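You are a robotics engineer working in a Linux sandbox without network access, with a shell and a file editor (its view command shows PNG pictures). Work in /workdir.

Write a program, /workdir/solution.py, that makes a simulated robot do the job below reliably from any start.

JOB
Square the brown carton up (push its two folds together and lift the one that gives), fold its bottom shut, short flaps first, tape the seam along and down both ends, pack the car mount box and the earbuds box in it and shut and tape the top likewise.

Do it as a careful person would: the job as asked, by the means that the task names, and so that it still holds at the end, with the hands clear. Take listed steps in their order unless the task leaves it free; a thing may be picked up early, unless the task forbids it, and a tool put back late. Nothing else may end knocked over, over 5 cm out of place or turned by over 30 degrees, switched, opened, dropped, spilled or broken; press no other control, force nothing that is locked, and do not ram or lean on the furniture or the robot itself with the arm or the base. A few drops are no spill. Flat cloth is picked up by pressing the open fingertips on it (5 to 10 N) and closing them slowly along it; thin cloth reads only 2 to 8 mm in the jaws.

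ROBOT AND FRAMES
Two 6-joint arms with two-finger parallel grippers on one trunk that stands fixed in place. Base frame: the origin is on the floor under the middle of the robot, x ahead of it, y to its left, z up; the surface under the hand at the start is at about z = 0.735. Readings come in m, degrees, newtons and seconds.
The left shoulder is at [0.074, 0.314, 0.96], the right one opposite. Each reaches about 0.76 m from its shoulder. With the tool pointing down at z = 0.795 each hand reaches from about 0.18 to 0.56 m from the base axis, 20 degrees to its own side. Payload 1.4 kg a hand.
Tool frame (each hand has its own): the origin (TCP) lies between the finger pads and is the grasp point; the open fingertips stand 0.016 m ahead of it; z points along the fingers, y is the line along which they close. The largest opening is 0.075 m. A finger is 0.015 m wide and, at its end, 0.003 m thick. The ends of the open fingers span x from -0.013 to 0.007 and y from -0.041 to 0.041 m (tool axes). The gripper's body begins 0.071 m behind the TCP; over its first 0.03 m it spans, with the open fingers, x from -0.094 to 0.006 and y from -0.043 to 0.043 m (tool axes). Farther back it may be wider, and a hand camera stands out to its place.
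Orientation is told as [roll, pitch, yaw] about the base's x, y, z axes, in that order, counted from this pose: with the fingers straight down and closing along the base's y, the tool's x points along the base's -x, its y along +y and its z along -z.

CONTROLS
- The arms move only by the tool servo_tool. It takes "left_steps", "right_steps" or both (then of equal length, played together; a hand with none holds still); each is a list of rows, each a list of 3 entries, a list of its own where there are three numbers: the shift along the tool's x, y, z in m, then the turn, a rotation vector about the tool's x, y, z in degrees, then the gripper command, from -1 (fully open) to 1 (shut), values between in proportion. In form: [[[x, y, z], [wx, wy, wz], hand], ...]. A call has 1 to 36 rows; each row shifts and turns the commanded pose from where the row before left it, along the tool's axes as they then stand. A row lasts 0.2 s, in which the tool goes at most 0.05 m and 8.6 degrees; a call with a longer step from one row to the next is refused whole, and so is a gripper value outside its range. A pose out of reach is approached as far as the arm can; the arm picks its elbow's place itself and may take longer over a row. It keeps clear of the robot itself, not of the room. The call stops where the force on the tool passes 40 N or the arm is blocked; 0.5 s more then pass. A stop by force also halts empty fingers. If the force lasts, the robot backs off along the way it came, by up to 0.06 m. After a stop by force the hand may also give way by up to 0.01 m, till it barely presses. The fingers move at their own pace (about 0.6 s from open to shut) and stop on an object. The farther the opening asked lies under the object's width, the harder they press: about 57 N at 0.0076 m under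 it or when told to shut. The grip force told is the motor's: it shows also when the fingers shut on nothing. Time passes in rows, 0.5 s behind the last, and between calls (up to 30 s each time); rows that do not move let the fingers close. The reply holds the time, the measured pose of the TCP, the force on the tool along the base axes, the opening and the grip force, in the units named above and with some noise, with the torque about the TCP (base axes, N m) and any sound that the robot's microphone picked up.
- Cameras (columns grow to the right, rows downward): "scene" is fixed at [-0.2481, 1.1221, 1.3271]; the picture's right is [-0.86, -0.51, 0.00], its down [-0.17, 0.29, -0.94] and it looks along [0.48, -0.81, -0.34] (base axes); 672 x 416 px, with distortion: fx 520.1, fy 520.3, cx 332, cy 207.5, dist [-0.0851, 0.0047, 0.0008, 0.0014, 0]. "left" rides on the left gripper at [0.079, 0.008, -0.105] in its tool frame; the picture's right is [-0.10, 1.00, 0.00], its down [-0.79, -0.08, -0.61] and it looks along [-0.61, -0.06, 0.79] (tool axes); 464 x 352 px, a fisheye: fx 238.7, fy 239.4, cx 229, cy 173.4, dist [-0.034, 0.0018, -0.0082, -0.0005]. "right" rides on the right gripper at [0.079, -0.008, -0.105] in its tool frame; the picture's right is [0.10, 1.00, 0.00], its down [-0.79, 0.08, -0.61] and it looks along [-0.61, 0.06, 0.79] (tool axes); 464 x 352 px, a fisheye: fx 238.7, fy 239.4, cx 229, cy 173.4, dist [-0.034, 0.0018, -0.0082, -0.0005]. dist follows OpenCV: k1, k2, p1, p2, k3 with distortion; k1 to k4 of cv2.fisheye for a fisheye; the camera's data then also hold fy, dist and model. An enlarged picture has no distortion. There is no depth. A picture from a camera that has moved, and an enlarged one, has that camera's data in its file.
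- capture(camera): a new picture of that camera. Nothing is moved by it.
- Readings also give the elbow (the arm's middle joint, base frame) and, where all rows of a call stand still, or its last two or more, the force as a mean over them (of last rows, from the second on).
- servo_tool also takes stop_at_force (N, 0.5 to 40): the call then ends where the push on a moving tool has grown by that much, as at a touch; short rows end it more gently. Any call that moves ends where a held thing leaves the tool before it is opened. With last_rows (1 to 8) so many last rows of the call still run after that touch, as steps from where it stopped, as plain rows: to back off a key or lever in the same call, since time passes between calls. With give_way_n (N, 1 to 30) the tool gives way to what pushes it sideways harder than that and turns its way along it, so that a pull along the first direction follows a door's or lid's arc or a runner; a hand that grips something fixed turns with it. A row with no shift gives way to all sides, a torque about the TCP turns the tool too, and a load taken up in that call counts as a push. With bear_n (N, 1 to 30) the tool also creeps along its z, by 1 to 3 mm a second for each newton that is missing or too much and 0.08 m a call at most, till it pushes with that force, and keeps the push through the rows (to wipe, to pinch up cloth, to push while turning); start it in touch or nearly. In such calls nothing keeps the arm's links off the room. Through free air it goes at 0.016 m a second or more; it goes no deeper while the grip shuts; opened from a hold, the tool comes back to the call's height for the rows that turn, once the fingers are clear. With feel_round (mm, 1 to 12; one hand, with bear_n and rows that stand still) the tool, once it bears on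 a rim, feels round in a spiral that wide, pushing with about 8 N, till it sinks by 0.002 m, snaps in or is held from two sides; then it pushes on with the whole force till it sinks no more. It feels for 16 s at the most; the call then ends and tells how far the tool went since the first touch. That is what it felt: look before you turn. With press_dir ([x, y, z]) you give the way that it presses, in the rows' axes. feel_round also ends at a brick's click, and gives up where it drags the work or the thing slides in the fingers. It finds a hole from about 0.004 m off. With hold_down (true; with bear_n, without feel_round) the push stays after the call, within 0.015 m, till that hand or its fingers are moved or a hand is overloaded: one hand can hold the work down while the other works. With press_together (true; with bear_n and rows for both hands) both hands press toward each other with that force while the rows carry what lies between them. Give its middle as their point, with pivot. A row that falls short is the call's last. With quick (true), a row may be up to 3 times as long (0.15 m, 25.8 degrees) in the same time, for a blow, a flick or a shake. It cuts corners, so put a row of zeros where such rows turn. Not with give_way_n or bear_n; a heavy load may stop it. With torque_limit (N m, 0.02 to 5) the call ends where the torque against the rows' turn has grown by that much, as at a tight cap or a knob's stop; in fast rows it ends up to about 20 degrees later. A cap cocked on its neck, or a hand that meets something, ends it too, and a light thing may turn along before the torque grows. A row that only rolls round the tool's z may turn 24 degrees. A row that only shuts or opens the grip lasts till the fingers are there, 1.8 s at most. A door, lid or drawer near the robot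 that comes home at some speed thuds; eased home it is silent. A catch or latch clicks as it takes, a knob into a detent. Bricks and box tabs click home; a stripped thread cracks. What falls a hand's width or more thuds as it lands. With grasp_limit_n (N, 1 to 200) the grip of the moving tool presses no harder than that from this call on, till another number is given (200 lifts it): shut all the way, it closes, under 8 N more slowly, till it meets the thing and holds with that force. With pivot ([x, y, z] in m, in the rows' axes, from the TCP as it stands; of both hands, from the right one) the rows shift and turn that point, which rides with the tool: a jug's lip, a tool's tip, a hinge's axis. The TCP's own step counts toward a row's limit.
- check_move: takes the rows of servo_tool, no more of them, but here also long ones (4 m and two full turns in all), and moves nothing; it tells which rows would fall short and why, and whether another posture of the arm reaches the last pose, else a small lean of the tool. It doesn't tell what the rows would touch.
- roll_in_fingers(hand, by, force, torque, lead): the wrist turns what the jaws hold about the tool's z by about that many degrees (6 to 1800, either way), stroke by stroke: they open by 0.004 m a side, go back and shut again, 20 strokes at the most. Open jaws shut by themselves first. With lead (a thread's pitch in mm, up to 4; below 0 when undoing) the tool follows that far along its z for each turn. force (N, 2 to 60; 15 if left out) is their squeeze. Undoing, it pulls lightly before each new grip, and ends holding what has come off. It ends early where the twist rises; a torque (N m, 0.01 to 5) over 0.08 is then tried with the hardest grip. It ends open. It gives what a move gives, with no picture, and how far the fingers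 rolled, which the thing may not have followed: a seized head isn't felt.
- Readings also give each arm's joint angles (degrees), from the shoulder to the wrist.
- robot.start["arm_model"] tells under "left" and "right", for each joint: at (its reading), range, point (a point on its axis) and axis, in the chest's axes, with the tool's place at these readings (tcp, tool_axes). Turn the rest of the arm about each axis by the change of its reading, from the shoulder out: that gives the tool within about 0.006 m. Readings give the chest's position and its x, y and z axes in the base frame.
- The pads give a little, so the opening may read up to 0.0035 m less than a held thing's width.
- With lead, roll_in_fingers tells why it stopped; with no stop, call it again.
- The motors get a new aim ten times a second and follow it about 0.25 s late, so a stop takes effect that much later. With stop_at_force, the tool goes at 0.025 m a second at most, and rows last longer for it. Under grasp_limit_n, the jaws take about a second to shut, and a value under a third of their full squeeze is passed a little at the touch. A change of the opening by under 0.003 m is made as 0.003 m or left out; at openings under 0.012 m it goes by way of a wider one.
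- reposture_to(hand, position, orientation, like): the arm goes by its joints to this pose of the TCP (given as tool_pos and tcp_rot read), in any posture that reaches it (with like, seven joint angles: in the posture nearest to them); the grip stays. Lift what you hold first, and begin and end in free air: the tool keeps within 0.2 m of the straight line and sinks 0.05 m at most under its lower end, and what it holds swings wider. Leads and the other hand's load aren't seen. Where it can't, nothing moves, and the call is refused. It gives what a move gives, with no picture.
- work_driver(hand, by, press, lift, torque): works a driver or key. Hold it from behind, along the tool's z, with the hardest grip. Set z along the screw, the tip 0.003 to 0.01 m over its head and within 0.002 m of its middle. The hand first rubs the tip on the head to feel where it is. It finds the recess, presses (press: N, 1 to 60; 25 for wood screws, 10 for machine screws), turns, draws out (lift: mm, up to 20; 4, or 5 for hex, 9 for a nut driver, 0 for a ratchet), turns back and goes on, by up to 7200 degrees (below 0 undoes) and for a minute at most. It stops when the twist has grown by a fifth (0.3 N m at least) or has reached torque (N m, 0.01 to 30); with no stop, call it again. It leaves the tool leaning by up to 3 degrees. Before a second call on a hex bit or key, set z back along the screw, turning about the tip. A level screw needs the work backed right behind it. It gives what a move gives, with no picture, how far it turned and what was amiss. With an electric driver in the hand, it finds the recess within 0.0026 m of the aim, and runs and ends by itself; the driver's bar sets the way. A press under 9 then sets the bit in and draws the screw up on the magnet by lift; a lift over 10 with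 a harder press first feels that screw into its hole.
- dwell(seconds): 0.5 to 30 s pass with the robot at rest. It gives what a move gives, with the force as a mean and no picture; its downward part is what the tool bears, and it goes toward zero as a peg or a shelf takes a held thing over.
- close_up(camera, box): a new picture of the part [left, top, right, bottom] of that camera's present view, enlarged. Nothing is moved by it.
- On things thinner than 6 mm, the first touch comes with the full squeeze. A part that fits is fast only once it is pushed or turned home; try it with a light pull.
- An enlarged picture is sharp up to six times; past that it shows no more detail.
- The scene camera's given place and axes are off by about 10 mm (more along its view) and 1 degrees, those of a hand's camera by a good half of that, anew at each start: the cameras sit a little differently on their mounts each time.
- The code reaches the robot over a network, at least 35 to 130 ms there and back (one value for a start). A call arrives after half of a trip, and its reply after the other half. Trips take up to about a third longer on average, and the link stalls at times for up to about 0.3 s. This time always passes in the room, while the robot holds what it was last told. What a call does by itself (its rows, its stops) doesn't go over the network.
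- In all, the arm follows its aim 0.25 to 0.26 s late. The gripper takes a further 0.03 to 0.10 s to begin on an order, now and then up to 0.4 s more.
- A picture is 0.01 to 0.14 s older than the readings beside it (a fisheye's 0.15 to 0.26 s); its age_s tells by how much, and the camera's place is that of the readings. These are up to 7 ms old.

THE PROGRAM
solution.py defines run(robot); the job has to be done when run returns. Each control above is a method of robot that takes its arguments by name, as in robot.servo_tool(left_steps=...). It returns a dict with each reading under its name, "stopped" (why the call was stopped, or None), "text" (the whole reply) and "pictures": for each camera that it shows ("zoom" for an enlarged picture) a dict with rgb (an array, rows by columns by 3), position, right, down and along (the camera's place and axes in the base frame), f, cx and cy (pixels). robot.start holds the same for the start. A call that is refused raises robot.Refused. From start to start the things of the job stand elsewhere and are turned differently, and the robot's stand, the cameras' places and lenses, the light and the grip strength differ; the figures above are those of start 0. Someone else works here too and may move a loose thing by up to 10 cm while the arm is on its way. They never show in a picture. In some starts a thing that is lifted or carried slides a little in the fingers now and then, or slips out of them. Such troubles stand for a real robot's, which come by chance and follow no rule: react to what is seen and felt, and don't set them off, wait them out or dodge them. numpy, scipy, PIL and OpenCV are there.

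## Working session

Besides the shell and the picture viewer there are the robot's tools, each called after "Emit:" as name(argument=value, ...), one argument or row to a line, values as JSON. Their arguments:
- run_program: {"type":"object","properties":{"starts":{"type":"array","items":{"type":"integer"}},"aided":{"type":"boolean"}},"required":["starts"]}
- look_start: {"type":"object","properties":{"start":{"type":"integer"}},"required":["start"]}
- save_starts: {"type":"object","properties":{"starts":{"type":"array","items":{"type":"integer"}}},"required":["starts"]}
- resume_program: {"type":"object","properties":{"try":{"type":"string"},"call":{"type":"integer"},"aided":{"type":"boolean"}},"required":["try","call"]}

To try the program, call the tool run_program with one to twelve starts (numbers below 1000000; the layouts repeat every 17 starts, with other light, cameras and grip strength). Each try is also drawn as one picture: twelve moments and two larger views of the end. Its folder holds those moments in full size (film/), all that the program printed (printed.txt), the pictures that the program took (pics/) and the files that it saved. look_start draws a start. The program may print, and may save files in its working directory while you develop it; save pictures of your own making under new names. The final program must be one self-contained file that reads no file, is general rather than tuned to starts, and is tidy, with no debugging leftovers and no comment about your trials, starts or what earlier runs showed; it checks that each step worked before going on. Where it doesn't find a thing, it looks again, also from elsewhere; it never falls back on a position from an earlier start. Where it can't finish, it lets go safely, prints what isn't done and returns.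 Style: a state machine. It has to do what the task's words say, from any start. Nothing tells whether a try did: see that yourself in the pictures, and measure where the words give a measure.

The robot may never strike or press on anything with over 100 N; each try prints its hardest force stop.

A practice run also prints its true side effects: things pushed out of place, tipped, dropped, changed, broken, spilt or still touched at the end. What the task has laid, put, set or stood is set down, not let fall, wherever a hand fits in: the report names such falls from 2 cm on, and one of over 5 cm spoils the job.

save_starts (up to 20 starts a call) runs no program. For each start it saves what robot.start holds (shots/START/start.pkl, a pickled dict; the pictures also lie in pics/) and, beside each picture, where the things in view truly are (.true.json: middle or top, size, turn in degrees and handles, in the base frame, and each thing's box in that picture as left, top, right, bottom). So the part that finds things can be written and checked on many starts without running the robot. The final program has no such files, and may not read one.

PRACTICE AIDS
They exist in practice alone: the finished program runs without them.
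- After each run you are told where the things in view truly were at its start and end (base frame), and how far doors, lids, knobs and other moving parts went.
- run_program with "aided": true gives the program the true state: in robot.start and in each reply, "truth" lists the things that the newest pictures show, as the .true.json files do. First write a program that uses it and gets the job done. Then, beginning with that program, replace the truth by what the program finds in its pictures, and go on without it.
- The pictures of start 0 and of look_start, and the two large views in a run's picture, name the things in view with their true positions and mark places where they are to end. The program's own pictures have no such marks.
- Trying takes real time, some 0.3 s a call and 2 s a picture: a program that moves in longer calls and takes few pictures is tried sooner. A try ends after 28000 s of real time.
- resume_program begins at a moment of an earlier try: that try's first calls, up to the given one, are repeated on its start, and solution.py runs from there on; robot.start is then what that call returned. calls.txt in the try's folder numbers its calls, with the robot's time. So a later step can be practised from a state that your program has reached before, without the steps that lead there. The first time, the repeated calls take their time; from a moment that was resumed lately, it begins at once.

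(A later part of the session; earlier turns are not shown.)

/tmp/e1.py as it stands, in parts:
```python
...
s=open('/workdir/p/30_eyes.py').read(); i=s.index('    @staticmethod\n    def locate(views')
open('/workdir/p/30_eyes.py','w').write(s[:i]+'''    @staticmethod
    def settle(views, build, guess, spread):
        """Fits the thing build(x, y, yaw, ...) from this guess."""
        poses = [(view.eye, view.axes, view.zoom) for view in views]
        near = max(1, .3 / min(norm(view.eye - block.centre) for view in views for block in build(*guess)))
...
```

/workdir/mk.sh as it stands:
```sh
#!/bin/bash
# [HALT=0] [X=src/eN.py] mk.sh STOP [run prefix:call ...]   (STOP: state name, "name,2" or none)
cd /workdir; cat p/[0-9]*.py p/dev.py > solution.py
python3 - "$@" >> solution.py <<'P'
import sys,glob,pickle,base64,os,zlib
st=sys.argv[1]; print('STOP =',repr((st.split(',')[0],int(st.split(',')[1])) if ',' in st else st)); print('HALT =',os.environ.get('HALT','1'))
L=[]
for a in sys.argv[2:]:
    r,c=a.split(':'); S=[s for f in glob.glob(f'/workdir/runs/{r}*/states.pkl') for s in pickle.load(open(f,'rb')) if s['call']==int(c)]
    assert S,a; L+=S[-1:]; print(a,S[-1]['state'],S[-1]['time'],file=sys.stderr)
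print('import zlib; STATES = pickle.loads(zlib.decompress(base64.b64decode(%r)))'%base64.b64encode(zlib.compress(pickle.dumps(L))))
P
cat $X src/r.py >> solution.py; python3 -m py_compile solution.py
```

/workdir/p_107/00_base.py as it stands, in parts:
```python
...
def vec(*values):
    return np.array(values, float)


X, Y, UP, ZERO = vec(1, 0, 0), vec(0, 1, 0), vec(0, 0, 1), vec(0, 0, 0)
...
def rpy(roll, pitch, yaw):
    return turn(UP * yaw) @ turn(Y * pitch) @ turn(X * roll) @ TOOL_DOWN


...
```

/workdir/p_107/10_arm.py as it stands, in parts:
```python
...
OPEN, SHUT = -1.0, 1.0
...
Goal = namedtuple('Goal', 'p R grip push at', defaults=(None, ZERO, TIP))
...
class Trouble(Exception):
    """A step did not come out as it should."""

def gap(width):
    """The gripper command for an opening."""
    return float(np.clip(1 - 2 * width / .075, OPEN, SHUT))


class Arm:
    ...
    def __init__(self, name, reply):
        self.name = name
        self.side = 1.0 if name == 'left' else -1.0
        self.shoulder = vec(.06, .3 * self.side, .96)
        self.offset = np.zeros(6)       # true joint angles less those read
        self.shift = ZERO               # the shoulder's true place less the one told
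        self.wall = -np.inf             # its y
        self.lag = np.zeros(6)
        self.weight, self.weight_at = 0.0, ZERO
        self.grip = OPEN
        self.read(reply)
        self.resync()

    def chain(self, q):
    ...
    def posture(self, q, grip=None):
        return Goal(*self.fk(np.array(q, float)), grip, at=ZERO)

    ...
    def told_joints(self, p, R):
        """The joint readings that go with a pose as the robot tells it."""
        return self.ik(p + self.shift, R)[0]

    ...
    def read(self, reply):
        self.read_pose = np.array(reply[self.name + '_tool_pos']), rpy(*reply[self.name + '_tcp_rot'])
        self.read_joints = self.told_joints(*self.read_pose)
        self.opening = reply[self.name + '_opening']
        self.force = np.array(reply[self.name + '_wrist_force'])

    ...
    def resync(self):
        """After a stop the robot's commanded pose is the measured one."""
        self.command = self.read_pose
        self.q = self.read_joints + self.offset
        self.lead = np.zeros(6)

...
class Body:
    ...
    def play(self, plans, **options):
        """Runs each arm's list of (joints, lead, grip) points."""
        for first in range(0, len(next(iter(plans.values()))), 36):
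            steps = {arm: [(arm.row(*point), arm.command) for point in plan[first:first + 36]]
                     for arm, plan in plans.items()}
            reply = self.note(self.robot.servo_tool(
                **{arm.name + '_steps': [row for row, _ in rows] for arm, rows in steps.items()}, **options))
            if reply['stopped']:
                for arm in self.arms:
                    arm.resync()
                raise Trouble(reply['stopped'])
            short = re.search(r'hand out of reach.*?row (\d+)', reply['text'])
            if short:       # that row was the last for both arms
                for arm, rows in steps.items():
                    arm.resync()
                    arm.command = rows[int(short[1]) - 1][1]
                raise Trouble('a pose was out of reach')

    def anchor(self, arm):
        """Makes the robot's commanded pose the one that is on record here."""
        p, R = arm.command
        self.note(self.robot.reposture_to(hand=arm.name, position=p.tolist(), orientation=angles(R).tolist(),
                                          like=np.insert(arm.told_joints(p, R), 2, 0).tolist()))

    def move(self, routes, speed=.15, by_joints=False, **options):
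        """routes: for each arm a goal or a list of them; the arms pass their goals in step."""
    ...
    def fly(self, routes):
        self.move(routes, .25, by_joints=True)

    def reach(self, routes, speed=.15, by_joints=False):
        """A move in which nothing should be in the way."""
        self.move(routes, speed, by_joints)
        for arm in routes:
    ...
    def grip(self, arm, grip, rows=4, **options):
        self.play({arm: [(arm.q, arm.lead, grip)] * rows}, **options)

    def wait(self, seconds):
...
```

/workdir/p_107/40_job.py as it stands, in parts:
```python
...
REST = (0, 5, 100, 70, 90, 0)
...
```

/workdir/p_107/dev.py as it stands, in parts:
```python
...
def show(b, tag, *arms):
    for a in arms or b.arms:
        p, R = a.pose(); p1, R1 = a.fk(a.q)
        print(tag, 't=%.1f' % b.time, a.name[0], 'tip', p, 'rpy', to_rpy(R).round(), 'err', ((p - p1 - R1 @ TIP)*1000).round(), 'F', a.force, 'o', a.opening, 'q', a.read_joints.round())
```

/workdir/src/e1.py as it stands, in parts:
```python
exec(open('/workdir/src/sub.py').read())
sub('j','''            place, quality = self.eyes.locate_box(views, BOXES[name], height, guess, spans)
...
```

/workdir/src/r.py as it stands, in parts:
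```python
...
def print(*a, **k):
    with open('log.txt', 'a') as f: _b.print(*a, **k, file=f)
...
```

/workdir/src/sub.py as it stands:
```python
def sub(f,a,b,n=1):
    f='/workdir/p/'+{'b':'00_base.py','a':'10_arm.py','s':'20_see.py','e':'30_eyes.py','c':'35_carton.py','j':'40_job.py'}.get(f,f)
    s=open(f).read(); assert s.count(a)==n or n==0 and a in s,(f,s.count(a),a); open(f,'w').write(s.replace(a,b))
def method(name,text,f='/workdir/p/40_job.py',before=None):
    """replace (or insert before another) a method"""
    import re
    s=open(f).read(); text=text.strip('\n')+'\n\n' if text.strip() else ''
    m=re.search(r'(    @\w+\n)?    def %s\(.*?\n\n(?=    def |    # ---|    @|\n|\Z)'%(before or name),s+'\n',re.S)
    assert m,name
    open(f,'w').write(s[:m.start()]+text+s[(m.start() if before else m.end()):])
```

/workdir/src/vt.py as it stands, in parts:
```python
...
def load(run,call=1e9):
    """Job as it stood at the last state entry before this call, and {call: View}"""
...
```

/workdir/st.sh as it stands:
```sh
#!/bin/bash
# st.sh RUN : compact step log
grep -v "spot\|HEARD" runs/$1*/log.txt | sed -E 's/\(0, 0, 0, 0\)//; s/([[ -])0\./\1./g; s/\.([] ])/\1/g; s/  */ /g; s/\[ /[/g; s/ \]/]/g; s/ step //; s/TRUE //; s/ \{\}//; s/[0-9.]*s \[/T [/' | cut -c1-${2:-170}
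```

```bash
cd /workdir && cat src/r.py && cat p/dev.py && grep -n "out of reach" runs/108_*/log.txt runs/108_*/trace.txt runs/108_*/printed.txt | cut -c1-400
```

```text
# ---- dev runner
import builtins as _b
def print(*a, **k):
    with open('log.txt', 'a') as f: _b.print(*a, **k, file=f)
CALLS = [0]
_note2 = Body.note
def _count(self, reply):
    CALLS[0] += 1
    return _note2(self, reply)
Body.note = _count
AIDED = [False]
SHOTS = []
_take = Eyes.take
def _dev_take(self, arm):
    v = _take(self, arm)
    SHOTS.append(dict(call=CALLS[0], lens={k: x for k, x in v.lens.items() if k != 'rgb'}, png=cv2.imencode('.png', v.lens['rgb'])[1], arm=arm.name,
                      joints={a.name: q for a, q in v.joints.items()}, openings={a.name: o for a, o in v.openings.items()}, truth=self.body.last.get('truth')))
    v.call = CALLS[0]
    return v
Eyes.take = _dev_take
def fmt(c): return '(%.3f %.3f yaw %.0f sh %.0f %s %s)' % (*c[:4], 'UP' if c.standing else 'ly', c.near)
def truth_line(b):
    if not AIDED[0]: return ''
    try: c, R, a, f = true_carton(b)
    except Exception: return 'no truth'
    return 'TRUE %s yaw %.0f top %s wall %.0f %s' % (c, atan2(R[1, 0], R[0, 0]), R[:, 1].round(2), a, f)
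_match = Job.match
def _dev_match(self, stances, spans):
    t = _time.process_time(); q, c = _match(self, stances, spans)
    print('  see #%d q=%.2f' % (self.views[-1].call, q), fmt(c), '%.1fs' % (_time.process_time() - t), truth_line(self.body))
    return q, c
Job.match = _dev_match
_spot = Job.sight
def _dev_spot(self, name, views, guess, spans):
    p = _spot(self, name, views, guess, spans); T = TRUTH.get(name) or next((t for k, t in TRUTH.items() if 'gun' in k and name not in BOXES), None)
    print('  spot #%d' % views[-1].call, name, '%.2f' % p[0], p[1], T and (T.get('handles') and T['handles'][0] or T['centre'], T.get('yaw')))
    return p
Job.sight = _dev_spot
_fp = find_print
def find_print(view, box, places, foot):
    r = _fp(view, box, places, foot)
    if foot > .7435: print('  print #%d' % view.call, 'in carton', r[0], '%.2f' % r[1])
    return r
_check_hold = Job.check_hold
def _dev_check_hold(self, arm):
    try: return _check_hold(self, arm)
    finally:
        s = SHOTS[-1]; v = View({**s['lens'], 'rgb': cv2.imdecode(s['png'], 1)}); v.balance(self.eyes.grey[arm]); h = self.held[arm]
        s['held'] = (h.name, h.at, h.axes, np.packbits(h.mask))
        print('  hold #%d' % s['call'], h.name, 'px', h.mask.sum(), 'same %.2f' % (v.pattern(h.mask) @ h.pattern))
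Job.check_hold = _dev_check_hold
def run(robot):
    s0 = robot.start; AIDED[0] = 'truth' in s0
    found = [s for s in STATES if abs(s['time'] - s0['time_s']) < 1.5 and np.allclose(s['left'], s0['left_tool_pos'], atol=.004)] if s0['time_s'] > 0 else []
    if found:
        S = found[-1]; job = Job.__new__(Job); job.body = Body(robot); job.eyes = Eyes.__new__(Eyes); job.eyes.body = job.body
        job.left, job.right = job.arms = job.body.arms; load_job(job, S['job']); job.body.note(s0); state = S['state']; CALLS[0] = S['call']; TRUTH.update(S.get('truth', {}))
        for k, v in globals().get('DEFAULTS', {}).items(): job.__dict__.setdefault(k, v)
    else:
        assert s0['time_s'] == 0
        job, state = Job(robot), 'survey'; job.body.note(s0); CALLS[0] = 0
    b, saved, counts = job.body, [], {}
    def entered(name):
        saved.append(dict(time=b.time, left=b.last['left_tool_pos'] if 'left_tool_pos' in b.last else b.left.read_pose[0], call=CALLS[0], state=name, job=dump_job(job), truth=dict(TRUTH)))
        pickle.dump(saved, open('states.pkl', 'wb')); pickle.dump(SHOTS, open('shots.pkl', 'wb'))
        print('== %s t=%.0f call %d' % (name, b.time, CALLS[0]))
    class Enough(BaseException): pass
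    def wrapped(name):
        f = getattr(job, name)
        def g():
            entered(name); counts[name] = counts.get(name, 0) + 1
            if (name, counts[name]) == STOP or isinstance(STOP, str) and name in STOP.split('+'): raise Enough
            try: return f()
            except Trouble as t:
                print('TROUBLE t=%.0f call %d' % (b.time, CALLS[0]), t)
                if HALT: raise Enough
                raise
        return g
    if 'experiment' in globals(): 
        try: experiment(job)
        finally: entered(state)
        return
    for name in STATE_NAMES: setattr(job, name, wrapped(name))
    try: job.run(state); entered('end')
    except Enough: pass
    finally: pickle.dump(SHOTS, open('shots.pkl', 'wb'))
STATE_NAMES = [n for n in 'survey make_room place_flat square ease_creases tip_up true_up fold_short_flaps fold_long_flaps turn_gun tape spin turn_over pack return_gun'.split() + globals().get('MORE_STATES', []) if hasattr(Job, n)]
import sys as _sys
_play = Body.play
def _dev_play(self, plans, **o):
    f = _sys._getframe(1)
    while f.f_code.co_name in ('move', 'fly', 'grip', 'reach', 'insist', 'play', '_dev_move'): f = f.f_back
    try: return _play(self, plans, **o)
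    finally:
        with open('trace.txt', 'a') as out:
            for a, plan in plans.items():
                at = getattr(a, 'dev_at', TIP); p, R = a.pose(at); p1, R1 = a.fk(plan[-1][0])
                _b.print('#%d t=%.0f %s:%d %s n=%d' % (CALLS[0], self.time, f.f_code.co_name, f.f_lineno, a.name[0], len(plan)), 'p', p, 'rpy', to_rpy(R).round(), 'err', ((p - p1 - R1 @ at) * 1000).round(),
                         'rot', rotvec(R @ R1.T).round(), 'F', a.force.round(), 'o %.3f' % a.opening, 'L%d/%d' % (norm(a.command[0] - a.read_pose[0]) * 1000, norm(rotvec(a.command[1] @ a.read_pose[1].T))), file=out)
Body.play = _dev_play
_move = Body.move
def _dev_move(self, routes, *a, **k):
    for arm, r in routes.items(): arm.dev_at = (r if isinstance(r, Goal) else r[-1]).at
    return _move(self, routes, *a, **k)
Body.move = _dev_move
_load_job = load_job
def load_job(job, D):
    _load_job(job, D)
    for a in job.arms: job.weigh(a)
    if job.board is not None: job.right.wall = job.board[1] - .6


# ---------------------------------------------------------------- DEV ONLY
import pickle, base64, time as _time
np.set_printoptions(precision=3, suppress=True, linewidth=220)
TRUTH = {}
def to_rpy(R): return Rotation.from_matrix(R @ TOOL_DOWN).as_euler('xyz', degrees=True)
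_note = Body.note
def _dev_note(self, reply):
    _note(self, reply); self.last = reply
    if 'truth' in reply:
        self.fresh = {t['name'].replace('brown carton ', ''): t for t in reply['truth'] or []}; TRUTH.update(self.fresh)
    if reply.get('heard'): print('HEARD', self.time, reply['heard'])
    if reply.get('stopped'): print('STOPPED', self.time, reply['stopped'])
    odd = [l for l in reply['text'].split('\n') if l and not l.startswith(('left_', 'right_', 'time_s', 'chest', 'heard', 'left joints allow', 'right joints allow', 'truth', 'stops so far', 'stopped'))]
    if odd and 'pictures' not in reply or odd and not reply['pictures']: print('TEXT', self.time, odd)
    return reply
Body.note = _dev_note
_joints = Arm.joints
_warned = set()
def _dev_joints(self, goal):
    q, m = self.ik(goal.p - goal.R @ goal.at, goal.R)
    key = (self.name, *np.round(goal.p / .04))
    if m < 2 and key not in _warned: _warned.add(key); print('!! reach', self.name, goal.p, to_rpy(goal.R).round(), q.round(), round(m, 1))
    return _joints(self, goal)
Arm.joints = _dev_joints
def _plain(v):
    if isinstance(v, Arm): return ('@arm', v.name)
    if isinstance(v, (Carton, Held)): return ('@' + type(v).__name__, [_plain(x) for x in v])
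    if isinstance(v, dict): return ('@dict', [(_plain(k), _plain(x)) for k, x in v.items()])
    if type(v) in (list, tuple): return type(v)(_plain(x) for x in v)
    return v
def _rich(v, job):
    if type(v) is tuple and len(v) == 2 and isinstance(v[0], str) and v[0][:1] == '@':
        if v[0] == '@arm': return getattr(job, v[1])
        if v[0] == '@dict': return {_rich(k, job): _rich(x, job) for k, x in v[1]}
        if v[0] == '@Held' and len(v[1]) < 5: return None
        return globals()[v[0][1:]](*[_rich(x, job) for x in v[1]])
    if type(v) in (list, tuple): return type(v)(_rich(x, job) for x in v)
    return v
def _parts(job): return dict(job=job, eyes=job.eyes, left=job.left, right=job.right)
def dump_job(job):
    skip = ('body', 'eyes', 'left', 'right', 'arms', 'views')
    return {n: _plain({k: v for k, v in o.__dict__.items() if k not in skip and not callable(v)}) for n, o in _parts(job).items()}
def load_job(job, D):
    for n, o in _parts(job).items(): o.__dict__.update(_rich(D[n], job))
def cap(b, c='scene'): return b.note(b.robot.capture(camera=c))['pictures'][c]
def pin_project(cam, P):
    P = np.atleast_2d(P) - cam['position']
    x, y, z = P @ cam['right'], P @ cam['down'], P @ cam['along']
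    d = cam.get('dist'); fy = cam.get('fy', cam['f'])
    if d is None: a, b = x/z, y/z
    elif cam['model'] == 'fisheye':
        r = np.hypot(x, y) + 1e-12; t = np.arctan2(r, z); t2 = t*t
        k = t*(1+t2*(d[0]+t2*(d[1]+t2*(d[2]+t2*d[3]))))/r; a, b = x*k, y*k
    else:
        x, y = x/z, y/z; r2 = x*x+y*y; k = 1+r2*(d[0]+r2*(d[1]+r2*d[4]))
        a = x*k+2*d[2]*x*y+d[3]*(r2+2*x*x); b = y*k+d[2]*(r2+2*y*y)+2*d[3]*x*y
    return np.stack([cam['cx']+cam['f']*a, cam['cy']+fy*b], -1)
def zoom_at(b, cam, P, half=60):
    c = cap(b, cam); u, v = pin_project(c, P)[0]; H, W = c['rgb'].shape[:2]
    u = np.clip(u, half, W-half); v = np.clip(v, half, H-half)
    return b.note(b.robot.close_up(camera=cam, box=[int(x) for x in (u-half, v-half, u+half, v+half)]))
def true_carton(b):
    """centre, axes (x left->right, y toward top, z front->back), wall angle, flaps"""
    if type(b.robot).__name__ == 'Mock':
        p, R = b.robot.body('carton'); a = b.robot.d.joint('right wall').qpos[0]
        return p + R @ vec(0.075*np.cos(a), 0, 0.075*np.sin(a)), R, np.degrees(a), {}
    if 'brown carton' not in b.fresh or sum('wall' in k or 'flap' in k for k in b.fresh) < 3: cap(b)
    T = b.fresh
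    if 'brown carton' not in T: return None
    a = next((T[k]['now'] if k != 'back wall' else 180-T[k]['now'] for k in ('right wall','left wall','back wall') if k in T), 90)
    d = 0.0765*vec(cos(a), 0, sin(a))
    mid = {'front': -d, 'back': d, 'left': vec(-.112,0,0), 'right': vec(.112,0,0)}
    M, P = [mid['front']], [T['brown carton']['centre']]
    for w, c in mid.items():
        if w+' wall' in T: M.append(c); P.append(T[w+' wall']['centre'])
        for e, sg in (('top', 1), ('bottom', -1)):
            if f'{w} {e} flap' in T: M.append(c + vec(0, sg*(.051 if w in ('front','back') else .047), 0)); P.append(T[f'{w} {e} flap']['pivot'])
    M, P = np.array(M), np.array(P)
    R = Rotation.align_vectors(P-P.mean(0), M-M.mean(0))[0].as_matrix()
    ab = lambda n: ''.join(w[0] for w in n.split()[:2]) if not n.startswith('back') else 'k'+n.split()[1][0]
    return P.mean(0) - R @ M.mean(0), R, a, {ab(n): round(t['now']) for n, t in sorted(T.items()) if 'flap' in n and abs(t['now']) > .9}
def st(b, tag=''):
    c, R, a, f = true_carton(b)
    print(tag, 't=%.0f' % b.time, 'c', c, 'x', R[:,0].round(2), 'top', R[:,1].round(2), 'wall %.0f' % a, f)
    return c, R, a
def show(b, tag, *arms):
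    for a in arms or b.arms:
        p, R = a.pose(); p1, R1 = a.fk(a.q)
        print(tag, 't=%.1f' % b.time, a.name[0], 'tip', p, 'rpy', to_rpy(R).round(), 'err', ((p - p1 - R1 @ TIP)*1000).round(), 'F', a.force, 'o', a.opening, 'q', a.read_joints.round())
runs/108_start42/log.txt:153:TEXT 1001.9 ["right hand out of reach, approached as far as the arm can: row 1 (row 1: the arm can't take that pose from this posture; short by 0.0 m and 3.0 degrees)"]
runs/108_start42/log.txt:154:tape: a pose was out of reach
runs/108_start42/log.txt:187:TEXT 1172.3 ["right hand out of reach, approached as far as the arm can: row 1 (row 1: the arm can't take that pose from this posture; short by 0.0 m and 5.0 degrees)"]
runs/108_start42/log.txt:188:TROUBLE t=1172 call 608 a pose was out of reach
runs/108_start42/log.txt:189:tape: a pose was out of reach
runs/108_start47/log.txt:81:TEXT 545.9 ["right hand out of reach, approached as far as the arm can: row 1 (row 1: the arm can't take that pose from this posture; short by 0.0 m and 4.0 degrees)"]
runs/108_start47/log.txt:82:TROUBLE t=546 call 313 a pose was out of reach
runs/108_start47/log.txt:83:tip_up: a pose was out of reach
```

```bash
cd /workdir && cat p/00_base.py p/35_carton.py
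```

```text
"""Squares a flat carton up, tapes its bottom, packs two boxes in it and tapes its top."""
import itertools
import re
from collections import Counter, namedtuple

import cv2
import numpy as np
from scipy import ndimage, optimize
from scipy.spatial.transform import Rotation


# ---------------------------------------------------------------- geometry (m, degrees)

def vec(*values):
    return np.array(values, float)


X, Y, UP, ZERO = vec(1, 0, 0), vec(0, 1, 0), vec(0, 0, 1), vec(0, 0, 0)
TOOL_DOWN = np.diag([-1.0, 1.0, -1.0])


def sin(angle):
    return np.sin(np.radians(angle))


def cos(angle):
    return np.cos(np.radians(angle))


def atan2(y, x):
    return np.degrees(np.arctan2(y, x))


def wrap(angle, period=360):
    return (angle + period / 2) % period - period / 2


def norm(v):
    return float(np.linalg.norm(v))


def unit(v):
    return np.asarray(v, float) / norm(v)


def cross(a, b):
    return vec(a[1] * b[2] - a[2] * b[1], a[2] * b[0] - a[0] * b[2], a[0] * b[1] - a[1] * b[0])


def level(v):
    return v * vec(1, 1, 0)


def heading(angle):
    return vec(cos(angle), sin(angle), 0)


def turn(rotvec):
    return cv2.Rodrigues(np.radians(np.asarray(rotvec, float)))[0]


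def rotvec(R):
    return np.degrees(Rotation.from_matrix(R).as_rotvec())


def rpy(roll, pitch, yaw):
    return turn(UP * yaw) @ turn(Y * pitch) @ turn(X * roll) @ TOOL_DOWN


def angles(R):
    return Rotation.from_matrix(R @ TOOL_DOWN).as_euler('xyz', degrees=True)


def frame(z, x=None, y=None):
    """Axes with the given z, and x or y as near as can be to the one given."""
    z = unit(z)
    x = unit(x - z * (x @ z)) if y is None else unit(cross(y, z))
    return np.stack([x, cross(z, x), z], 1)


# ---------------------------------------------------------------- what is known of the carton

UNFOLDED, SHORT_IN, SPRUNG, FOLDED = (0, 0, 0, 0), (0, 97, 0, 97), (53, 97, 53, 97), (90, 97, 90, 97)
HALF_LENGTH, HALF_WIDTH = LENGTH / 2 + CARD, WIDTH / 2 + CARD


class Carton(namedtuple('Carton', 'x y yaw shear standing near far')):
    """Its yaw is that of the long walls, toward the right. The near opening faces up when the
    carton stands, and away from the robot when it lies; near and far hold their flaps' folds."""

    @property
    def centre(self):
        if self.standing:
            return vec(self.x, self.y, BOARD_TOP + HEIGHT / 2 + (FLAP if self.far == UNFOLDED else CARD))
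        return vec(self.x, self.y, BOARD_TOP + CARD + WIDTH / 2 * sin(self.shear))

    @property
    def top(self):
        """The middle of the standing carton's upper opening."""
        return self.centre + UP * HEIGHT / 2

    @property
    def left(self):
        return -heading(self.yaw)

    @property
    def away(self):
        return cross(self.left, UP)

    def blocks(self):
        axes = turn(UP * self.yaw) @ turn(X * 90 * self.standing)
        return carton_blocks(self.centre, axes, self.shear, self.near, self.far)

    def distance(self, points):
        """How near the points come to the standing carton and its flaps."""
        along, across, up = ((points - self.top) @ vec(self.left, self.away, UP).T).T
        beyond = np.c_[abs(along) - HALF_LENGTH, abs(across) - HALF_WIDTH, up - FLAP * cos(self.near[0])]
        return np.linalg.norm(np.maximum(beyond, 0), axis=1).min()

    def leaning(self, arm, inward, forward=0):
        """Axes for a hand that leans in over its end of the carton, its camera outside."""
        out = self.left * arm.side
        return turn(-self.left * forward) @ frame(-out * sin(inward) - UP * cos(inward), x=out)

    def on_flap(self, hinge, out, fold, radius, off):
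        """A point `off` outside a flap at the upper opening, and the flap's outward normal."""
        normal = out * cos(fold) + UP * sin(fold)
        return self.top + hinge + radius * (UP * cos(fold) - out * sin(fold)) + off * normal, normal

    def fold_at(self, hinge, out, point):
        """The fold of a flap that passes through this point."""
        way = point - self.top - hinge
        return wrap(atan2(-way @ out, way[2]) - 60) + 60
```

```bash
cd /workdir && grep -nE "^#(31[0-9]|32[0-2]) " runs/108_start47/trace.txt | cut -c1-200; echo; grep -nE "^#(60[4-9]|61[0-6]) " runs/108_start42/trace.txt | cut -c1-200; echo; sed -n 148,156p runs/108_start42/log.txt | cut -c1-200; sed -n 309,316p runs/108_start47/calls.txt | cut -c1-700
```

```text
326:#310 t=538 tip_up:1543 r n=5 p [0.345 0.027 0.908] rpy [-71. -11. 117.] err [-2.  1. -1.] rot [ 0. -0.  0.] F [-1. -2. -1.] o 0.075 L11/0
327:#311 t=540 tip_up:1544 r n=5 p [0.348 0.032 0.922] rpy [-73. -11. 118.] err [ 2.  6. 13.] rot [ 2. -2.  1.] F [ 0. -0. -0.] o 0.003 L4/1
328:#312 t=544 tip_up:1545 r n=18 p [0.487 0.009 0.931] rpy [-21. -39. 103.] err [ 8.  4. 11.] rot [ 1. -3.  0.] F [-6. -2.  1.] o 0.003 L17/3
329:#313 t=546 tip_up:1548 r n=3 p [0.487 0.01  0.932] rpy [-21. -39. 104.] err [ 8.  5. 13.] rot [ 1. -3.  0.] F [-1.  0.  0.] o 0.021 L18/4
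330:#314 t=547 lift_clear:1896 l n=1 p [0.328 0.304 0.957] rpy [-0. -5.  0.] err [-0.  1. -0.] rot [-0.  0.  0.] F [3. 0. 1.] o 0.075 L2/0
331:#315 t=548 lift_clear:1898 l n=5 p [0.324 0.304 1.023] rpy [ 0. -6.  0.] err [-1.  2.  1.] rot [ 0. -1.  0.] F [-3. -1. -2.] o 0.075 L1/1
332:#316 t=549 lift_clear:1896 r n=1 p [0.493 0.021 0.911] rpy [-26. -40. 106.] err [  3.   1. -10.] rot [ 1. -3. -0.] F [4. 1. 1.] o 0.021 L6/3
333:#317 t=551 lift_clear:1898 r n=5 p [ 0.473 -0.01   0.978] rpy [-26. -39. 107.] err [-7. -1. -2.] rot [ 1. -4. -0.] F [-4. -2. -2.] o 0.021 L17/2
334:#318 t=554 free_hands:1908 l n=14 p [0.327 0.304 0.976] rpy [ 0. -5.  0.] err [-1.  2.  1.] rot [ 0. -0.  0.] F [ 1. -0.  1.] o 0.075 L2/0
335:#318 t=554 free_hands:1908 r n=14 p [ 0.33  -0.301  0.955] rpy [ 2. -9. -0.] err [ -6.   1. -20.] rot [ 2. -4. -0.] F [3. 0. 0.] o 0.075 L20/4
336:#321 t=558 look:1018 l n=9 p [0.315 0.244 1.123] rpy [ -0. -24. -60.] err [-0.  0.  1.] rot [ 0.  0. -0.] F [-4.  1. -3.] o 0.075 L3/0
337:#321 t=558 look:1018 r n=9 p [ 0.314 -0.196  1.123] rpy [  0. -24.  60.] err [-1.  1.  1.] rot [-0.  0.  0.] F [-3. -2. -4.] o 0.075 L2/0

581:#604 t=1167 put:1237 r n=2 p [ 0.372 -0.465  0.833] rpy [  -0.   24. -125.] err [-1. -1. -1.] rot [-0.  1.  0.] F [-1.  0. -3.] o 0.022 L12/4
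582:#605 t=1168 let_go:1228 r n=3 p [ 0.392 -0.441  0.796] rpy [   1.   26. -124.] err [ 2. -1.  6.] rot [ 0. -1.  0.] F [-1. -2. -0.] o 0.022 L10/3
583:#606 t=1170 let_go:1229 r n=3 p [ 0.398 -0.437  0.783] rpy [   2.   29. -124.] err [ 8.  3. 13.] rot [ 2. -3.  0.] F [-1. -2.  3.] o 0.022 L9/1
584:#607 t=1171 let_go:1231 r n=1 p [ 0.396 -0.438  0.776] rpy [   1.   28. -124.] err [6. 2. 6.] rot [ 2. -3. -0.] F [-2.  0.  5.] o 0.022 L22/4
585:#608 t=1172 let_go:1232 r n=4 p [ 0.397 -0.438  0.778] rpy [   2.   29. -124.] err [7. 2. 8.] rot [ 2. -3. -0.] F [-1.  1.  0.] o 0.075 L24/5
586:#609 t=1173 lift_clear:1896 l n=1 p [0.31  0.391 0.96 ] rpy [ 0. -5. 20.] err [-1.  0.  0.] rot [ 0. -0.  0.] F [ 3. -0.  1.] o 0.045 L5/0
587:#610 t=1175 lift_clear:1898 l n=4 p [0.312 0.393 1.025] rpy [ 0. -6. 21.] err [5. 3. 0.] rot [ 1. -1.  0.] F [-2. -1. -3.] o 0.045 L1/0
588:#611 t=1175 lift_clear:1896 r n=1 p [ 0.419 -0.405  0.764] rpy [   4.   31. -123.] err [-0.  3. -1.] rot [ 1. -3. -0.] F [1. 0. 2.] o 0.075 L6/4
589:#612 t=1178 lift_clear:1898 r n=12 p [ 0.386 -0.432  0.978] rpy [   5.   32. -123.] err [-20.  -8.  -2.] rot [ 1. -4.  0.] F [ 2. -0. -2.] o 0.075 L22/3
590:#613 t=1182 free_hands:1908 l n=17 p [0.328 0.299 0.974] rpy [ 0. -5. -0.] err [-1.  2. -1.] rot [ 0.  0. -0.] F [3. 0. 2.] o 0.074 L1/0
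591:#613 t=1182 free_hands:1908 r n=17 p [ 0.319 -0.302  0.972] rpy [ 2. -9. -0.] err [-17.  -5.  -1.] rot [ 2. -4. -0.] F [ 2. -0.  1.] o 0.075 L16/4
592:#616 t=1185 rest:1344 l n=1 p [0.328 0.297 0.974] rpy [ 0. -5. -0.] err [-1.  0. -1.] rot [ 0.  0. -0.] F [1. 1. 1.] o 0.074 L0/0
593:#616 t=1185 rest:1344 r n=1 p [ 0.334 -0.298  0.974] rpy [-0. -6.  1.] err [-2. -1.  1.] rot [-0. -1.  1.] F [-3. -1. -1.] o 0.075 L1/0

  spot #493 upside-down tape gun -0.60 [ 0.539 -0.453 79.063] ([0.546, -0.456, 0.77], 79.0)
  spot #493 tape gun on its roll -0.15 [ 0.542 -0.456 89.375] ([0.546, -0.456, 0.77], 79.0)
  spot #495 tape gun 0.41 [ 0.537 -0.455 78.744] ([0.546, -0.456, 0.77], 79.0)
  spot #497 tape gun 0.29 [ 0.54  -0.45  78.879] ([0.546, -0.456, 0.77], 79.0)
  spot #499 tape gun 0.33 [ 0.537 -0.453 78.592] ([0.546, -0.456, 0.77], 79.0)
TEXT 1001.9 ["right hand out of reach, approached as far as the arm can: row 1 (row 1: the arm can't take that pose from this posture; short by 0.0 m and 3.0 degrees)"]
tape: a pose was out of reach
  spot #518 tape gun 0.29 [ 0.398 -0.437 56.512] ([0.399, -0.439, 0.77], 55.0)
  spot #518 upside-down tape gun -0.60 [ 0.42 -0.3   0.  ] ([0.399, -0.439, 0.77], 55.0)
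309 536.1 s servo_tool
310 537.8 s servo_tool
311 539.8 s servo_tool
312 544.0 s servo_tool
313 545.9 s servo_tool
314 546.7 s servo_tool
315 548.3 s servo_tool
316 549.1 s servo_tool
```

```bash
cd /workdir && cat > /tmp/ed.py <<'E'
exec(open('/workdir/src/sub.py').read())
sub('a', """            if short:       # that row was the last for both arms
                for arm, rows in steps.items():
                    arm.resync()
                    arm.command = rows[int(short[1]) - 1][1]
                raise Trouble('a pose was out of reach')
""", """            if short:       # that row was the last for both arms
                for arm, rows in steps.items():
                    arm.resync()
                    arm.command = rows[int(short[1]) - 1][1]
                raise OutOfReach('a pose was out of reach')
""")
sub('a', '''def gap(width):''', '''class OutOfReach(Trouble):
    """A call ended at a row that fell short."""


def gap(width):''')
sub('a', """        self.grip = OPEN
        self.read(reply)
""", """        self.grip = OPEN
        self.adrift = False             # whether the commanded pose on record may be a little off
        self.read(reply)
""")
sub('a', """                                          like=np.insert(arm.told_joints(p, R), 2, 0).tolist()))
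""", """                                          like=np.insert(arm.told_joints(p, R), 2, 0).tolist()))
        arm.adrift = False
""")
sub('a', """        self.move(routes, .25, by_joints=True)
""", """        self.move(routes, .25, by_joints=True)
        for arm in routes:
            if arm.adrift:
                self.anchor(arm)
""")
sub('a', """        self.play({arm: [(arm.q, arm.lead, grip)] * rows}, **options)
""", '''        """Works the fingers. If the hand is bent off its command meanwhile, the robot ends the call
        with the fingers done, and takes over the measured orientation."""
        q, lead = arm.q, arm.lead
        try:
            self.play({arm: [(q, lead, grip)] * rows}, **options)
        except OutOfReach:
            arm.q, arm.lead, arm.adrift = q, lead, True
            arm.command = arm.command[0], arm.read_pose[1]
''')
E
python3 /tmp/ed.py && grep -n "DEFAULTS" -r src/*.py p/*.py | head -3; ./st.sh 108 2>/dev/null | head -0; python3 - <<'P'
import pickle
S=pickle.load(open('/workdir/runs/108_start47/states.pkl','rb'))
print([(s['state'],s['call']) for s in S])
P
HALT=0 ./mk.sh fold_short_flaps 108_start47:307
```

```text
src/r.py:60:        for k, v in globals().get('DEFAULTS', {}).items(): job.__dict__.setdefault(k, v)
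[('survey', 0), ('make_room', 18), ('place_flat', 52), ('square', 63), ('ease_creases', 78), ('tip_up', 89), ('true_up', 101), ('fold_short_flaps', 110), ('fold_long_flaps', 119), ('turn_gun', 141), ('tape', 160), ('spin', 212), ('tape', 247), ('turn_over', 299), ('tip_up', 307), ('pack', 323), ('pack', 352), ('fold_short_flaps', 381), ('fold_long_flaps', 390), ('tape', 412), ('spin', 464), ('tape', 485), ('return_gun', 537), ('end', 556)]108_start47:307 tip_up 530.2
```

```bash
cd /workdir && HALT=0 ./mk.sh pack,2 108_start47:307
```

```text
108_start47:307 tip_up 530.2
```

Emit:
resume_program(
  try="runs/108_start47",
  call=307,
  aided=true,
)

```text
start 47: the program ran to its end; ended at 592 s after 41 calls; force stops 0; side effects: none; picture: runs/109_start47/film.png
truly, at the start (base frame, m): car mount box middle [0.374, 0.132, 0.765], turned -52.0 degrees; brown carton inside top [0.443, -0.162, 0.819], turned -89.0 degrees; earbuds box middle [0.58, 0.041, 0.757], turned -157.0 degrees; brown carton front bottom flap middle [0.399, -0.162, 0.743], turned to 0.0 degrees (shut 90.0, open 0.0); brown carton left bottom flap middle [0.402, -0.127, 0.749], turned to 0.0 degrees (shut 90.0, open 0.0); brown carton back bottom flap middle [0.4, -0.312, 0.752], turned to 0.0 degrees (shut 90.0, open 0.0); brown carton left wall middle [0.487, -0.126, 0.749], turned to 2.0 degrees (shut 90.0, open 0.0); brown carton back wall middle [0.489, -0.311, 0.752], turned to 178.0 degrees (shut 90.0, open 0.0); packing board middle [0.538, -0.236, 0.738], turned -89.0 degrees; brown carton left top flap middle [0.572, -0.125, 0.749], turned to 0.0 degrees (shut 90.0, open 0.0); brown carton front top flap middle [0.576, -0.16, 0.743], turned to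 0.0 degrees (shut 90.0, open 0.0); brown carton back top flap middle [0.578, -0.31, 0.752], turned to 0.0 degrees (shut 90.0, open 0.0)
truly, at the end (base frame, m): brown carton middle [0.35, 0.017, 0.793], turned 90.0 degrees; car mount box middle [0.415, 0.018, 0.769], turned -91.0 degrees; brown carton inside top [0.427, 0.017, 0.749], turned 90.0 degrees; earbuds box middle [0.531, 0.218, 0.757], turned -91.0 degrees; brown carton left top flap middle [0.427, -0.093, 0.878], turned to 0.9 degrees (shut 90.0, open 0.0); brown carton front top flap middle [0.35, 0.017, 0.882], turned to -0.4 degrees (shut 90.0, open 0.0); brown carton right top flap middle [0.427, 0.13, 0.878], turned to 0.0 degrees (shut 90.0, open 0.0); brown carton back top flap middle [0.504, 0.019, 0.882], turned to 0.3 degrees (shut 90.0, open 0.0); brown carton left wall middle [0.427, -0.094, 0.793], turned to 89.3 degrees (shut 90.0, open 0.0); brown carton right wall middle [0.428, 0.13, 0.793], turned to 89.3 degrees (shut 90.0, open 0.0); brown carton left bottom flap middle [0.427, -0.056, 0.751], turned to 96.7 degrees (shut 90.0, open 0.0); brown carton back wall middle [0.504, 0.019, 0.793], turned to 90.7 degrees (shut 90.0, open 0.0); brown carton front bottom flap middle [0.389, 0.017, 0.743], turned to 90.7 degrees (shut 90.0, open 0.0); brown carton right bottom flap middle [0.428, 0.092, 0.751], turned to 96.5 degrees (shut 90.0, open 0.0); brown carton back bottom flap middle [0.466, 0.019, 0.743], turned to 90.6 degrees (shut 90.0, open 0.0); red tape gun middle [0.43, -0.357, 0.77], turned 55.0 degrees
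truly, parts that move: brown carton front bottom flap turns from 90 (shut) to 0 (open) degrees: 0 at the start, -1.1 to 90.8 on the way, 90.7 at the end; brown carton left bottom flap turns from 90 (shut) to 0 (open) degrees: 0 at the start, 0 to 162.7 on the way, 96.7 at the end; brown carton back bottom flap turns from 90 (shut) to 0 (open) degrees: 0 at the start, -14.4 to 90.9 on the way, 90.6 at the end; brown carton left wall turns from 90 (shut) to 0 (open) degrees: 2 at the start, 2 to 135 on the way, 89.3 at the end; brown carton back wall turns from 90 (shut) to 0 (open) degrees: 178 at the start, 45 to 178 on the way, 90.7 at the end; brown carton left top flap turns from 90 (shut) to 0 (open) degrees: 0 at the start, 0 to 3.3 on the way, 0.9 at the end; brown carton front top flap turns from 90 (shut) to 0 (open) degrees: 0 at the start, -2.4 to 10.4 on the way, -0.4 at the end; brown carton back top flap turns from 90 (shut) to 0 (open) degrees: 0 at the start, -14.2 to 10.6 on the way, 0.3 at the end
```

```bash
cd /workdir; cat runs/109_start47/log.txt | cut -c1-220; cut -c1-170 runs/109_start47/trace.txt | head -24
```

```text
== tip_up t=530 call 307
  see #319 q=0.84 (0.420 0.018 yaw -91 sh 89 UP (0, 0, 0, 0)) 1.1s TRUE [0.427 0.018 0.793] yaw 90 top [-0.  0.  1.] wall 89 {'kb': 91, 'fb': 91, 'ft': 1, 'lb': 97, 'rb': 97}
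== pack t=551 call 319
  spot #322 car mount box 0.53 [   0.359    0.22  -179.   ] ([0.37, 0.219, 0.765], -89.0)
  spot #324 car mount box 0.53 [   0.359    0.22  -179.   ] ([0.37, 0.219, 0.765], -89.0)
  spot #326 car mount box 0.53 [   0.358    0.22  -179.   ] ([0.37, 0.219, 0.765], -89.0)
  hold #332 car mount box px 10132 same 0.83
  hold #334 car mount box px 10132 same 0.76
  see #334 q=0.87 (0.421 0.022 yaw -90 sh 89 UP (0, 0, 0, 0)) 0.7s TRUE [0.427 0.018 0.793] yaw 90 top [-0.  0.  1.] wall 89 {'kb': 91, 'fb': 91, 'ft': 1, 'lb': 97, 'rb': 97}
  see #347 q=0.87 (0.420 0.021 yaw -90 sh 89 UP (0, 0, 0, 0)) 1.2s TRUE [0.427 0.018 0.793] yaw 90 top [ 0. -0.  1.] wall 89 {'kb': 91, 'fb': 91, 'lb': 97, 'rb': 96}
== pack t=592 call 348
#308 t=533 tip_up:1557 l n=11 p [0.328 0.302 0.974] rpy [-0. -5. -0.] err [-1.  1. -0.] rot [-0. -0. -0.] F [-1. -1. -0.] o 0.075 L2/1
#308 t=533 tip_up:1557 r n=11 p [ 0.297 -0.003  0.977] rpy [-71. -11. 117.] err [-1. -0. -2.] rot [-0.  0. -0.] F [ 1.  3. -0.] o 0.075 L5/0
#309 t=534 tip_up:1558 r n=3 p [ 0.295 -0.003  0.907] rpy [-71. -11. 117.] err [-2. -1. -2.] rot [ 0. -0. -0.] F [-0.  1.  3.] o 0.075 L2/1
#310 t=536 tip_up:1559 r n=5 p [0.346 0.027 0.909] rpy [-71. -11. 117.] err [-1.  1. -0.] rot [ 0. -0.  0.] F [ 1.  1. -4.] o 0.075 L10/0
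#311 t=538 tip_up:1560 r n=5 p [0.348 0.031 0.924] rpy [-73. -11. 118.] err [ 1.  5. 14.] rot [ 2. -2.  0.] F [-1. -1.  1.] o 0.003 L5/1
#312 t=542 tip_up:1561 r n=18 p [0.486 0.008 0.929] rpy [-21. -39. 103.] err [ 7.  3. 10.] rot [ 1. -3. -0.] F [-4. -2.  1.] o 0.003 L15/3
#313 t=544 tip_up:1564 r n=3 p [0.482 0.006 0.923] rpy [-19. -39. 101.] err [4. 1. 4.] rot [ 0. -1. -0.] F [-3. -1. -0.] o 0.021 L7/2
#314 t=546 tip_up:1566 r n=7 p [0.521 0.007 0.883] rpy [-13. -40.  98.] err [-4.  2.  0.] rot [0. 0. 0.] F [-8. -3.  0.] o 0.021 L7/0
#315 t=547 tip_up:1567 r n=3 p [0.522 0.007 0.884] rpy [-13. -40.  99.] err [-2.  2.  1.] rot [0. 0. 0.] F [-4. -2. -1.] o 0.074 L7/0
#316 t=548 tip_up:1568 r n=3 p [ 0.512 -0.046  0.954] rpy [-13. -39.  99.] err [-2.  1.  1.] rot [ 0. -0.  0.] F [-2.  0. -3.] o 0.074 L14/1
#317 t=551 look:1034 l n=9 p [0.309 0.251 1.097] rpy [  0. -24. -60.] err [ 1.  1. -0.] rot [-0. -0.  0.] F [0. 0. 0.] o 0.075 L5/1
#317 t=551 look:1034 r n=9 p [ 0.305 -0.19   1.096] rpy [  0. -24.  60.] err [-3.  1. -2.] rot [0. 0. 0.] F [4. 1. 2.] o 0.074 L6/0
#320 t=555 rest:1360 l n=9 p [0.326 0.302 0.975] rpy [-0. -5.  0.] err [-2.  1.  0.] rot [-0.  0.  0.] F [ 3. -2.  0.] o 0.075 L4/0
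#320 t=555 rest:1360 r n=9 p [ 0.333 -0.301  0.972] rpy [-0. -5.  0.] err [-3.  1. -2.] rot [-0. -0.  0.] F [ 3.  1. -1.] o 0.074 L5/1
#321 t=556 approach:1189 l n=3 p [0.342 0.222 0.873] rpy [0. 6. 1.] err [2. 2. 1.] rot [ 0. -0.  0.] F [-5.  2. -1.] o 0.075 L7/0
#323 t=558 approach:1189 l n=1 p [0.336 0.222 0.83 ] rpy [0. 6. 1.] err [-1.  3. -3.] rot [ 0.  0. -0.] F [ 0. -0.  1.] o 0.075 L6/0
#325 t=559 approach:1189 l n=1 p [0.332 0.222 0.799] rpy [0. 6. 1.] err [-1.  3. -1.] rot [ 0.  0. -0.] F [1. 1. 2.] o 0.075 L6/0
#327 t=561 pick:1200 l n=4 p [0.327 0.222 0.762] rpy [0. 6. 1.] err [-1.  3. -1.] rot [0. 0. 0.] F [-1.  0.  2.] o 0.075 L7/0
#328 t=564 pick:1201 l n=6 p [0.326 0.22  0.761] rpy [-0.  6.  1.] err [-2.  1. -2.] rot [-0.  0.  0.] F [-2.  1.  2.] o 0.054 L5/0
#330 t=566 pack:1878 l n=4 p [0.326 0.221 0.862] rpy [-0.  6.  2.] err [-0.  1.  1.] rot [-0. -0.  0.] F [-0. -1. -3.] o 0.054 L10/1
#331 t=567 pack:1879 l n=4 p [0.36  0.253 0.97 ] rpy [ -0. -16.  -1.] err [-0.  3.  0.] rot [-0. -0. -0.] F [ 1. -2. -1.] o 0.054 L3/0
#333 t=569 pack:1881 l n=8 p [0.42  0.021 0.97 ] rpy [ -0. -16.  -0.] err [-0.  3.  0.] rot [-0.  0.  0.] F [-6.  6. -4.] o 0.054 L5/0
#335 t=572 pack:1887 l n=5 p [0.425 0.025 0.897] rpy [ 1. -8. -0.] err [-0.  3. -3.] rot [1. 0. 0.] F [ 1. -2.  1.] o 0.054 L3/0
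#336 t=574 pack:1888 l n=7 p [0.415 0.024 0.78 ] rpy [-0.  5.  0.] err [2. 2. 0.] rot [-0. -0.  0.] F [-2.  1. -1.] o 0.054 L3/1
```

```bash
cd /workdir && cat > src/e_adrift.py <<'E'

def experiment(job):
    b, arm = job.body, job.left
    for force in (14, 20):
        g = Goal(vec(.36, .52, .80), rpy(0, -50, 30), SHUT)
        b.fly({arm: g}); show(b, 'free', arm)
        b.move({arm: g._replace(p=vec(.36, .52, .737), push=-UP * force)}, .05); show(b, 'press', arm)
        b.grip(arm, OPEN); show(b, 'opened adrift=%s' % arm.adrift, arm)
        b.move({arm: g._replace(grip=OPEN)}); show(b, 'up', arm)
        b.move({arm: arm.posture(REST)}, .2, True); show(b, 'rest', arm)
        b.fly({arm: arm.posture(REST)}); show(b, 'anchored adrift=%s' % arm.adrift, arm)
E
HALT=0 X=src/e_adrift.py ./mk.sh none
```

```text
(no output)
```

Emit:
run_program(
  starts=[47],
  aided=true,
)

```text
start 47: the program crashed; ended at 16 s after 8 calls; force stops 0; side effects: none; picture: runs/110_start47/film.png
truly, at the start (base frame, m): car mount box middle [0.374, 0.132, 0.765], turned -52.0 degrees; brown carton inside top [0.443, -0.162, 0.819], turned -89.0 degrees; earbuds box middle [0.58, 0.041, 0.757], turned -157.0 degrees; brown carton front bottom flap middle [0.399, -0.162, 0.743], turned to 0.0 degrees (shut 90.0, open 0.0); brown carton left bottom flap middle [0.402, -0.127, 0.749], turned to 0.0 degrees (shut 90.0, open 0.0); brown carton back bottom flap middle [0.4, -0.312, 0.752], turned to 0.0 degrees (shut 90.0, open 0.0); brown carton left wall middle [0.487, -0.126, 0.749], turned to 2.0 degrees (shut 90.0, open 0.0); brown carton back wall middle [0.489, -0.311, 0.752], turned to 178.0 degrees (shut 90.0, open 0.0); packing board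 middle [0.538, -0.236, 0.738], turned -89.0 degrees; brown carton left top flap middle [0.572, -0.125, 0.749], turned to 0.0 degrees (shut 90.0, open 0.0); brown carton front top flap middle [0.576, -0.16, 0.743], turned to 0.0 degrees (shut 90.0, open 0.0); brown carton back top flap middle [0.578, -0.31, 0.752], turned to 0.0 degrees (shut 90.0, open 0.0)
truly, at the end (base frame, m): car mount box middle [0.374, 0.132, 0.765], turned -52.0 degrees; brown carton inside top [0.443, -0.162, 0.819], turned -89.0 degrees; earbuds box middle [0.58, 0.041, 0.757], turned -157.0 degrees; brown carton front bottom flap middle [0.399, -0.162, 0.743], turned to 0.0 degrees (shut 90.0, open 0.0); brown carton left bottom flap middle [0.402, -0.127, 0.749], turned to 0.0 degrees (shut 90.0, open 0.0); brown carton back bottom flap middle [0.4, -0.312, 0.752], turned to 0.0 degrees (shut 90.0, open 0.0); brown carton left wall middle [0.487, -0.126, 0.749], turned to 2.0 degrees (shut 90.0, open 0.0); short pink lead middle [0.569, 0.538, 0.737]; brown carton back wall middle [0.489, -0.311, 0.752], turned to 178.0 degrees (shut 90.0, open 0.0); packing board middle [0.538, -0.236, 0.738], turned -89.0 degrees; short blue lead middle [0.569, 0.623, 0.737]; brown carton left top flap middle [0.572, -0.125, 0.749], turned to 0.0 degrees (shut 90.0, open 0.0); brown carton front top flap middle [0.576, -0.16, 0.743], turned to 0.0 degrees (shut 90.0, open 0.0); brown carton back top flap middle [0.578, -0.31, 0.752], turned to 0.0 degrees (shut 90.0, open 0.0); short white lead middle [0.569, 0.708, 0.737]; narrow pink plug middle [0.652, 0.519, 0.739], turned -90.0 degrees
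truly, parts that move: brown carton front bottom flap turns from 90 (shut) to 0 (open) degrees: 0 at the start, 0 to 0 on the way, 0 at the end; brown carton left bottom flap turns from 90 (shut) to 0 (open) degrees: 0 at the start, 0 to 0 on the way, 0 at the end; brown carton back bottom flap turns from 90 (shut) to 0 (open) degrees: 0 at the start, 0 to 0 on the way, 0 at the end; brown carton left wall turns from 90 (shut) to 0 (open) degrees: 2 at the start, 2 to 2 on the way, 2 at the end; brown carton back wall turns from 90 (shut) to 0 (open) degrees: 178 at the start, 178 to 178 on the way, 178 at the end; brown carton left top flap turns from 90 (shut) to 0 (open) degrees: 0 at the start, 0 to 0 on the way, 0 at the end; brown carton front top flap turns from 90 (shut) to 0 (open) degrees: 0 at the start, 0 to 0 on the way, 0 at the end; brown carton back top flap turns from 90 (shut) to 0 (open) degrees: 0 at the start, 0 to 0 on the way, 0 at the end
Traceback (most recent call last):
  File "solution.py", line 2185, in run
    try: experiment(job)
         ~~~~~~~~~~^^^^^
  File "solution.py", line 2099, in experiment
    b.move({arm: g._replace(p=vec(.36, .52, .737), push=-UP * force)}, .05); show(b, 'press', arm)
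    ~~~~~~^^^^^^^^^^^^^^^^^^^^^^^^^^^^^^^^^^^^^^^^^^^^^^^^^^^^^^^^^^^^^^^^^
  File "solution.py", line 2209, in _dev_move
    return _move(self, routes, *a, **k)
  File "solution.py", line 336, in move
    self.play({arm: plan[1:] for arm, plan in plans.items()}, **options)
    ~~~~~~~~~^^^^^^^^^^^^^^^^^^^^^^^^^^^^^^^^^^^^^^^^^^^^^^^^^^^^^^^^^^^
  File "solution.py", line 2198, in _dev_play
    try: return _play(self, plans, **o)
                ~~~~~^^^^^^^^^^^^^^^^^^
  File "solution.py", line 312, in play
    raise OutOfReach('a pose was out of reach')
<run_path>.OutOfReach: a pose was out of reach
```

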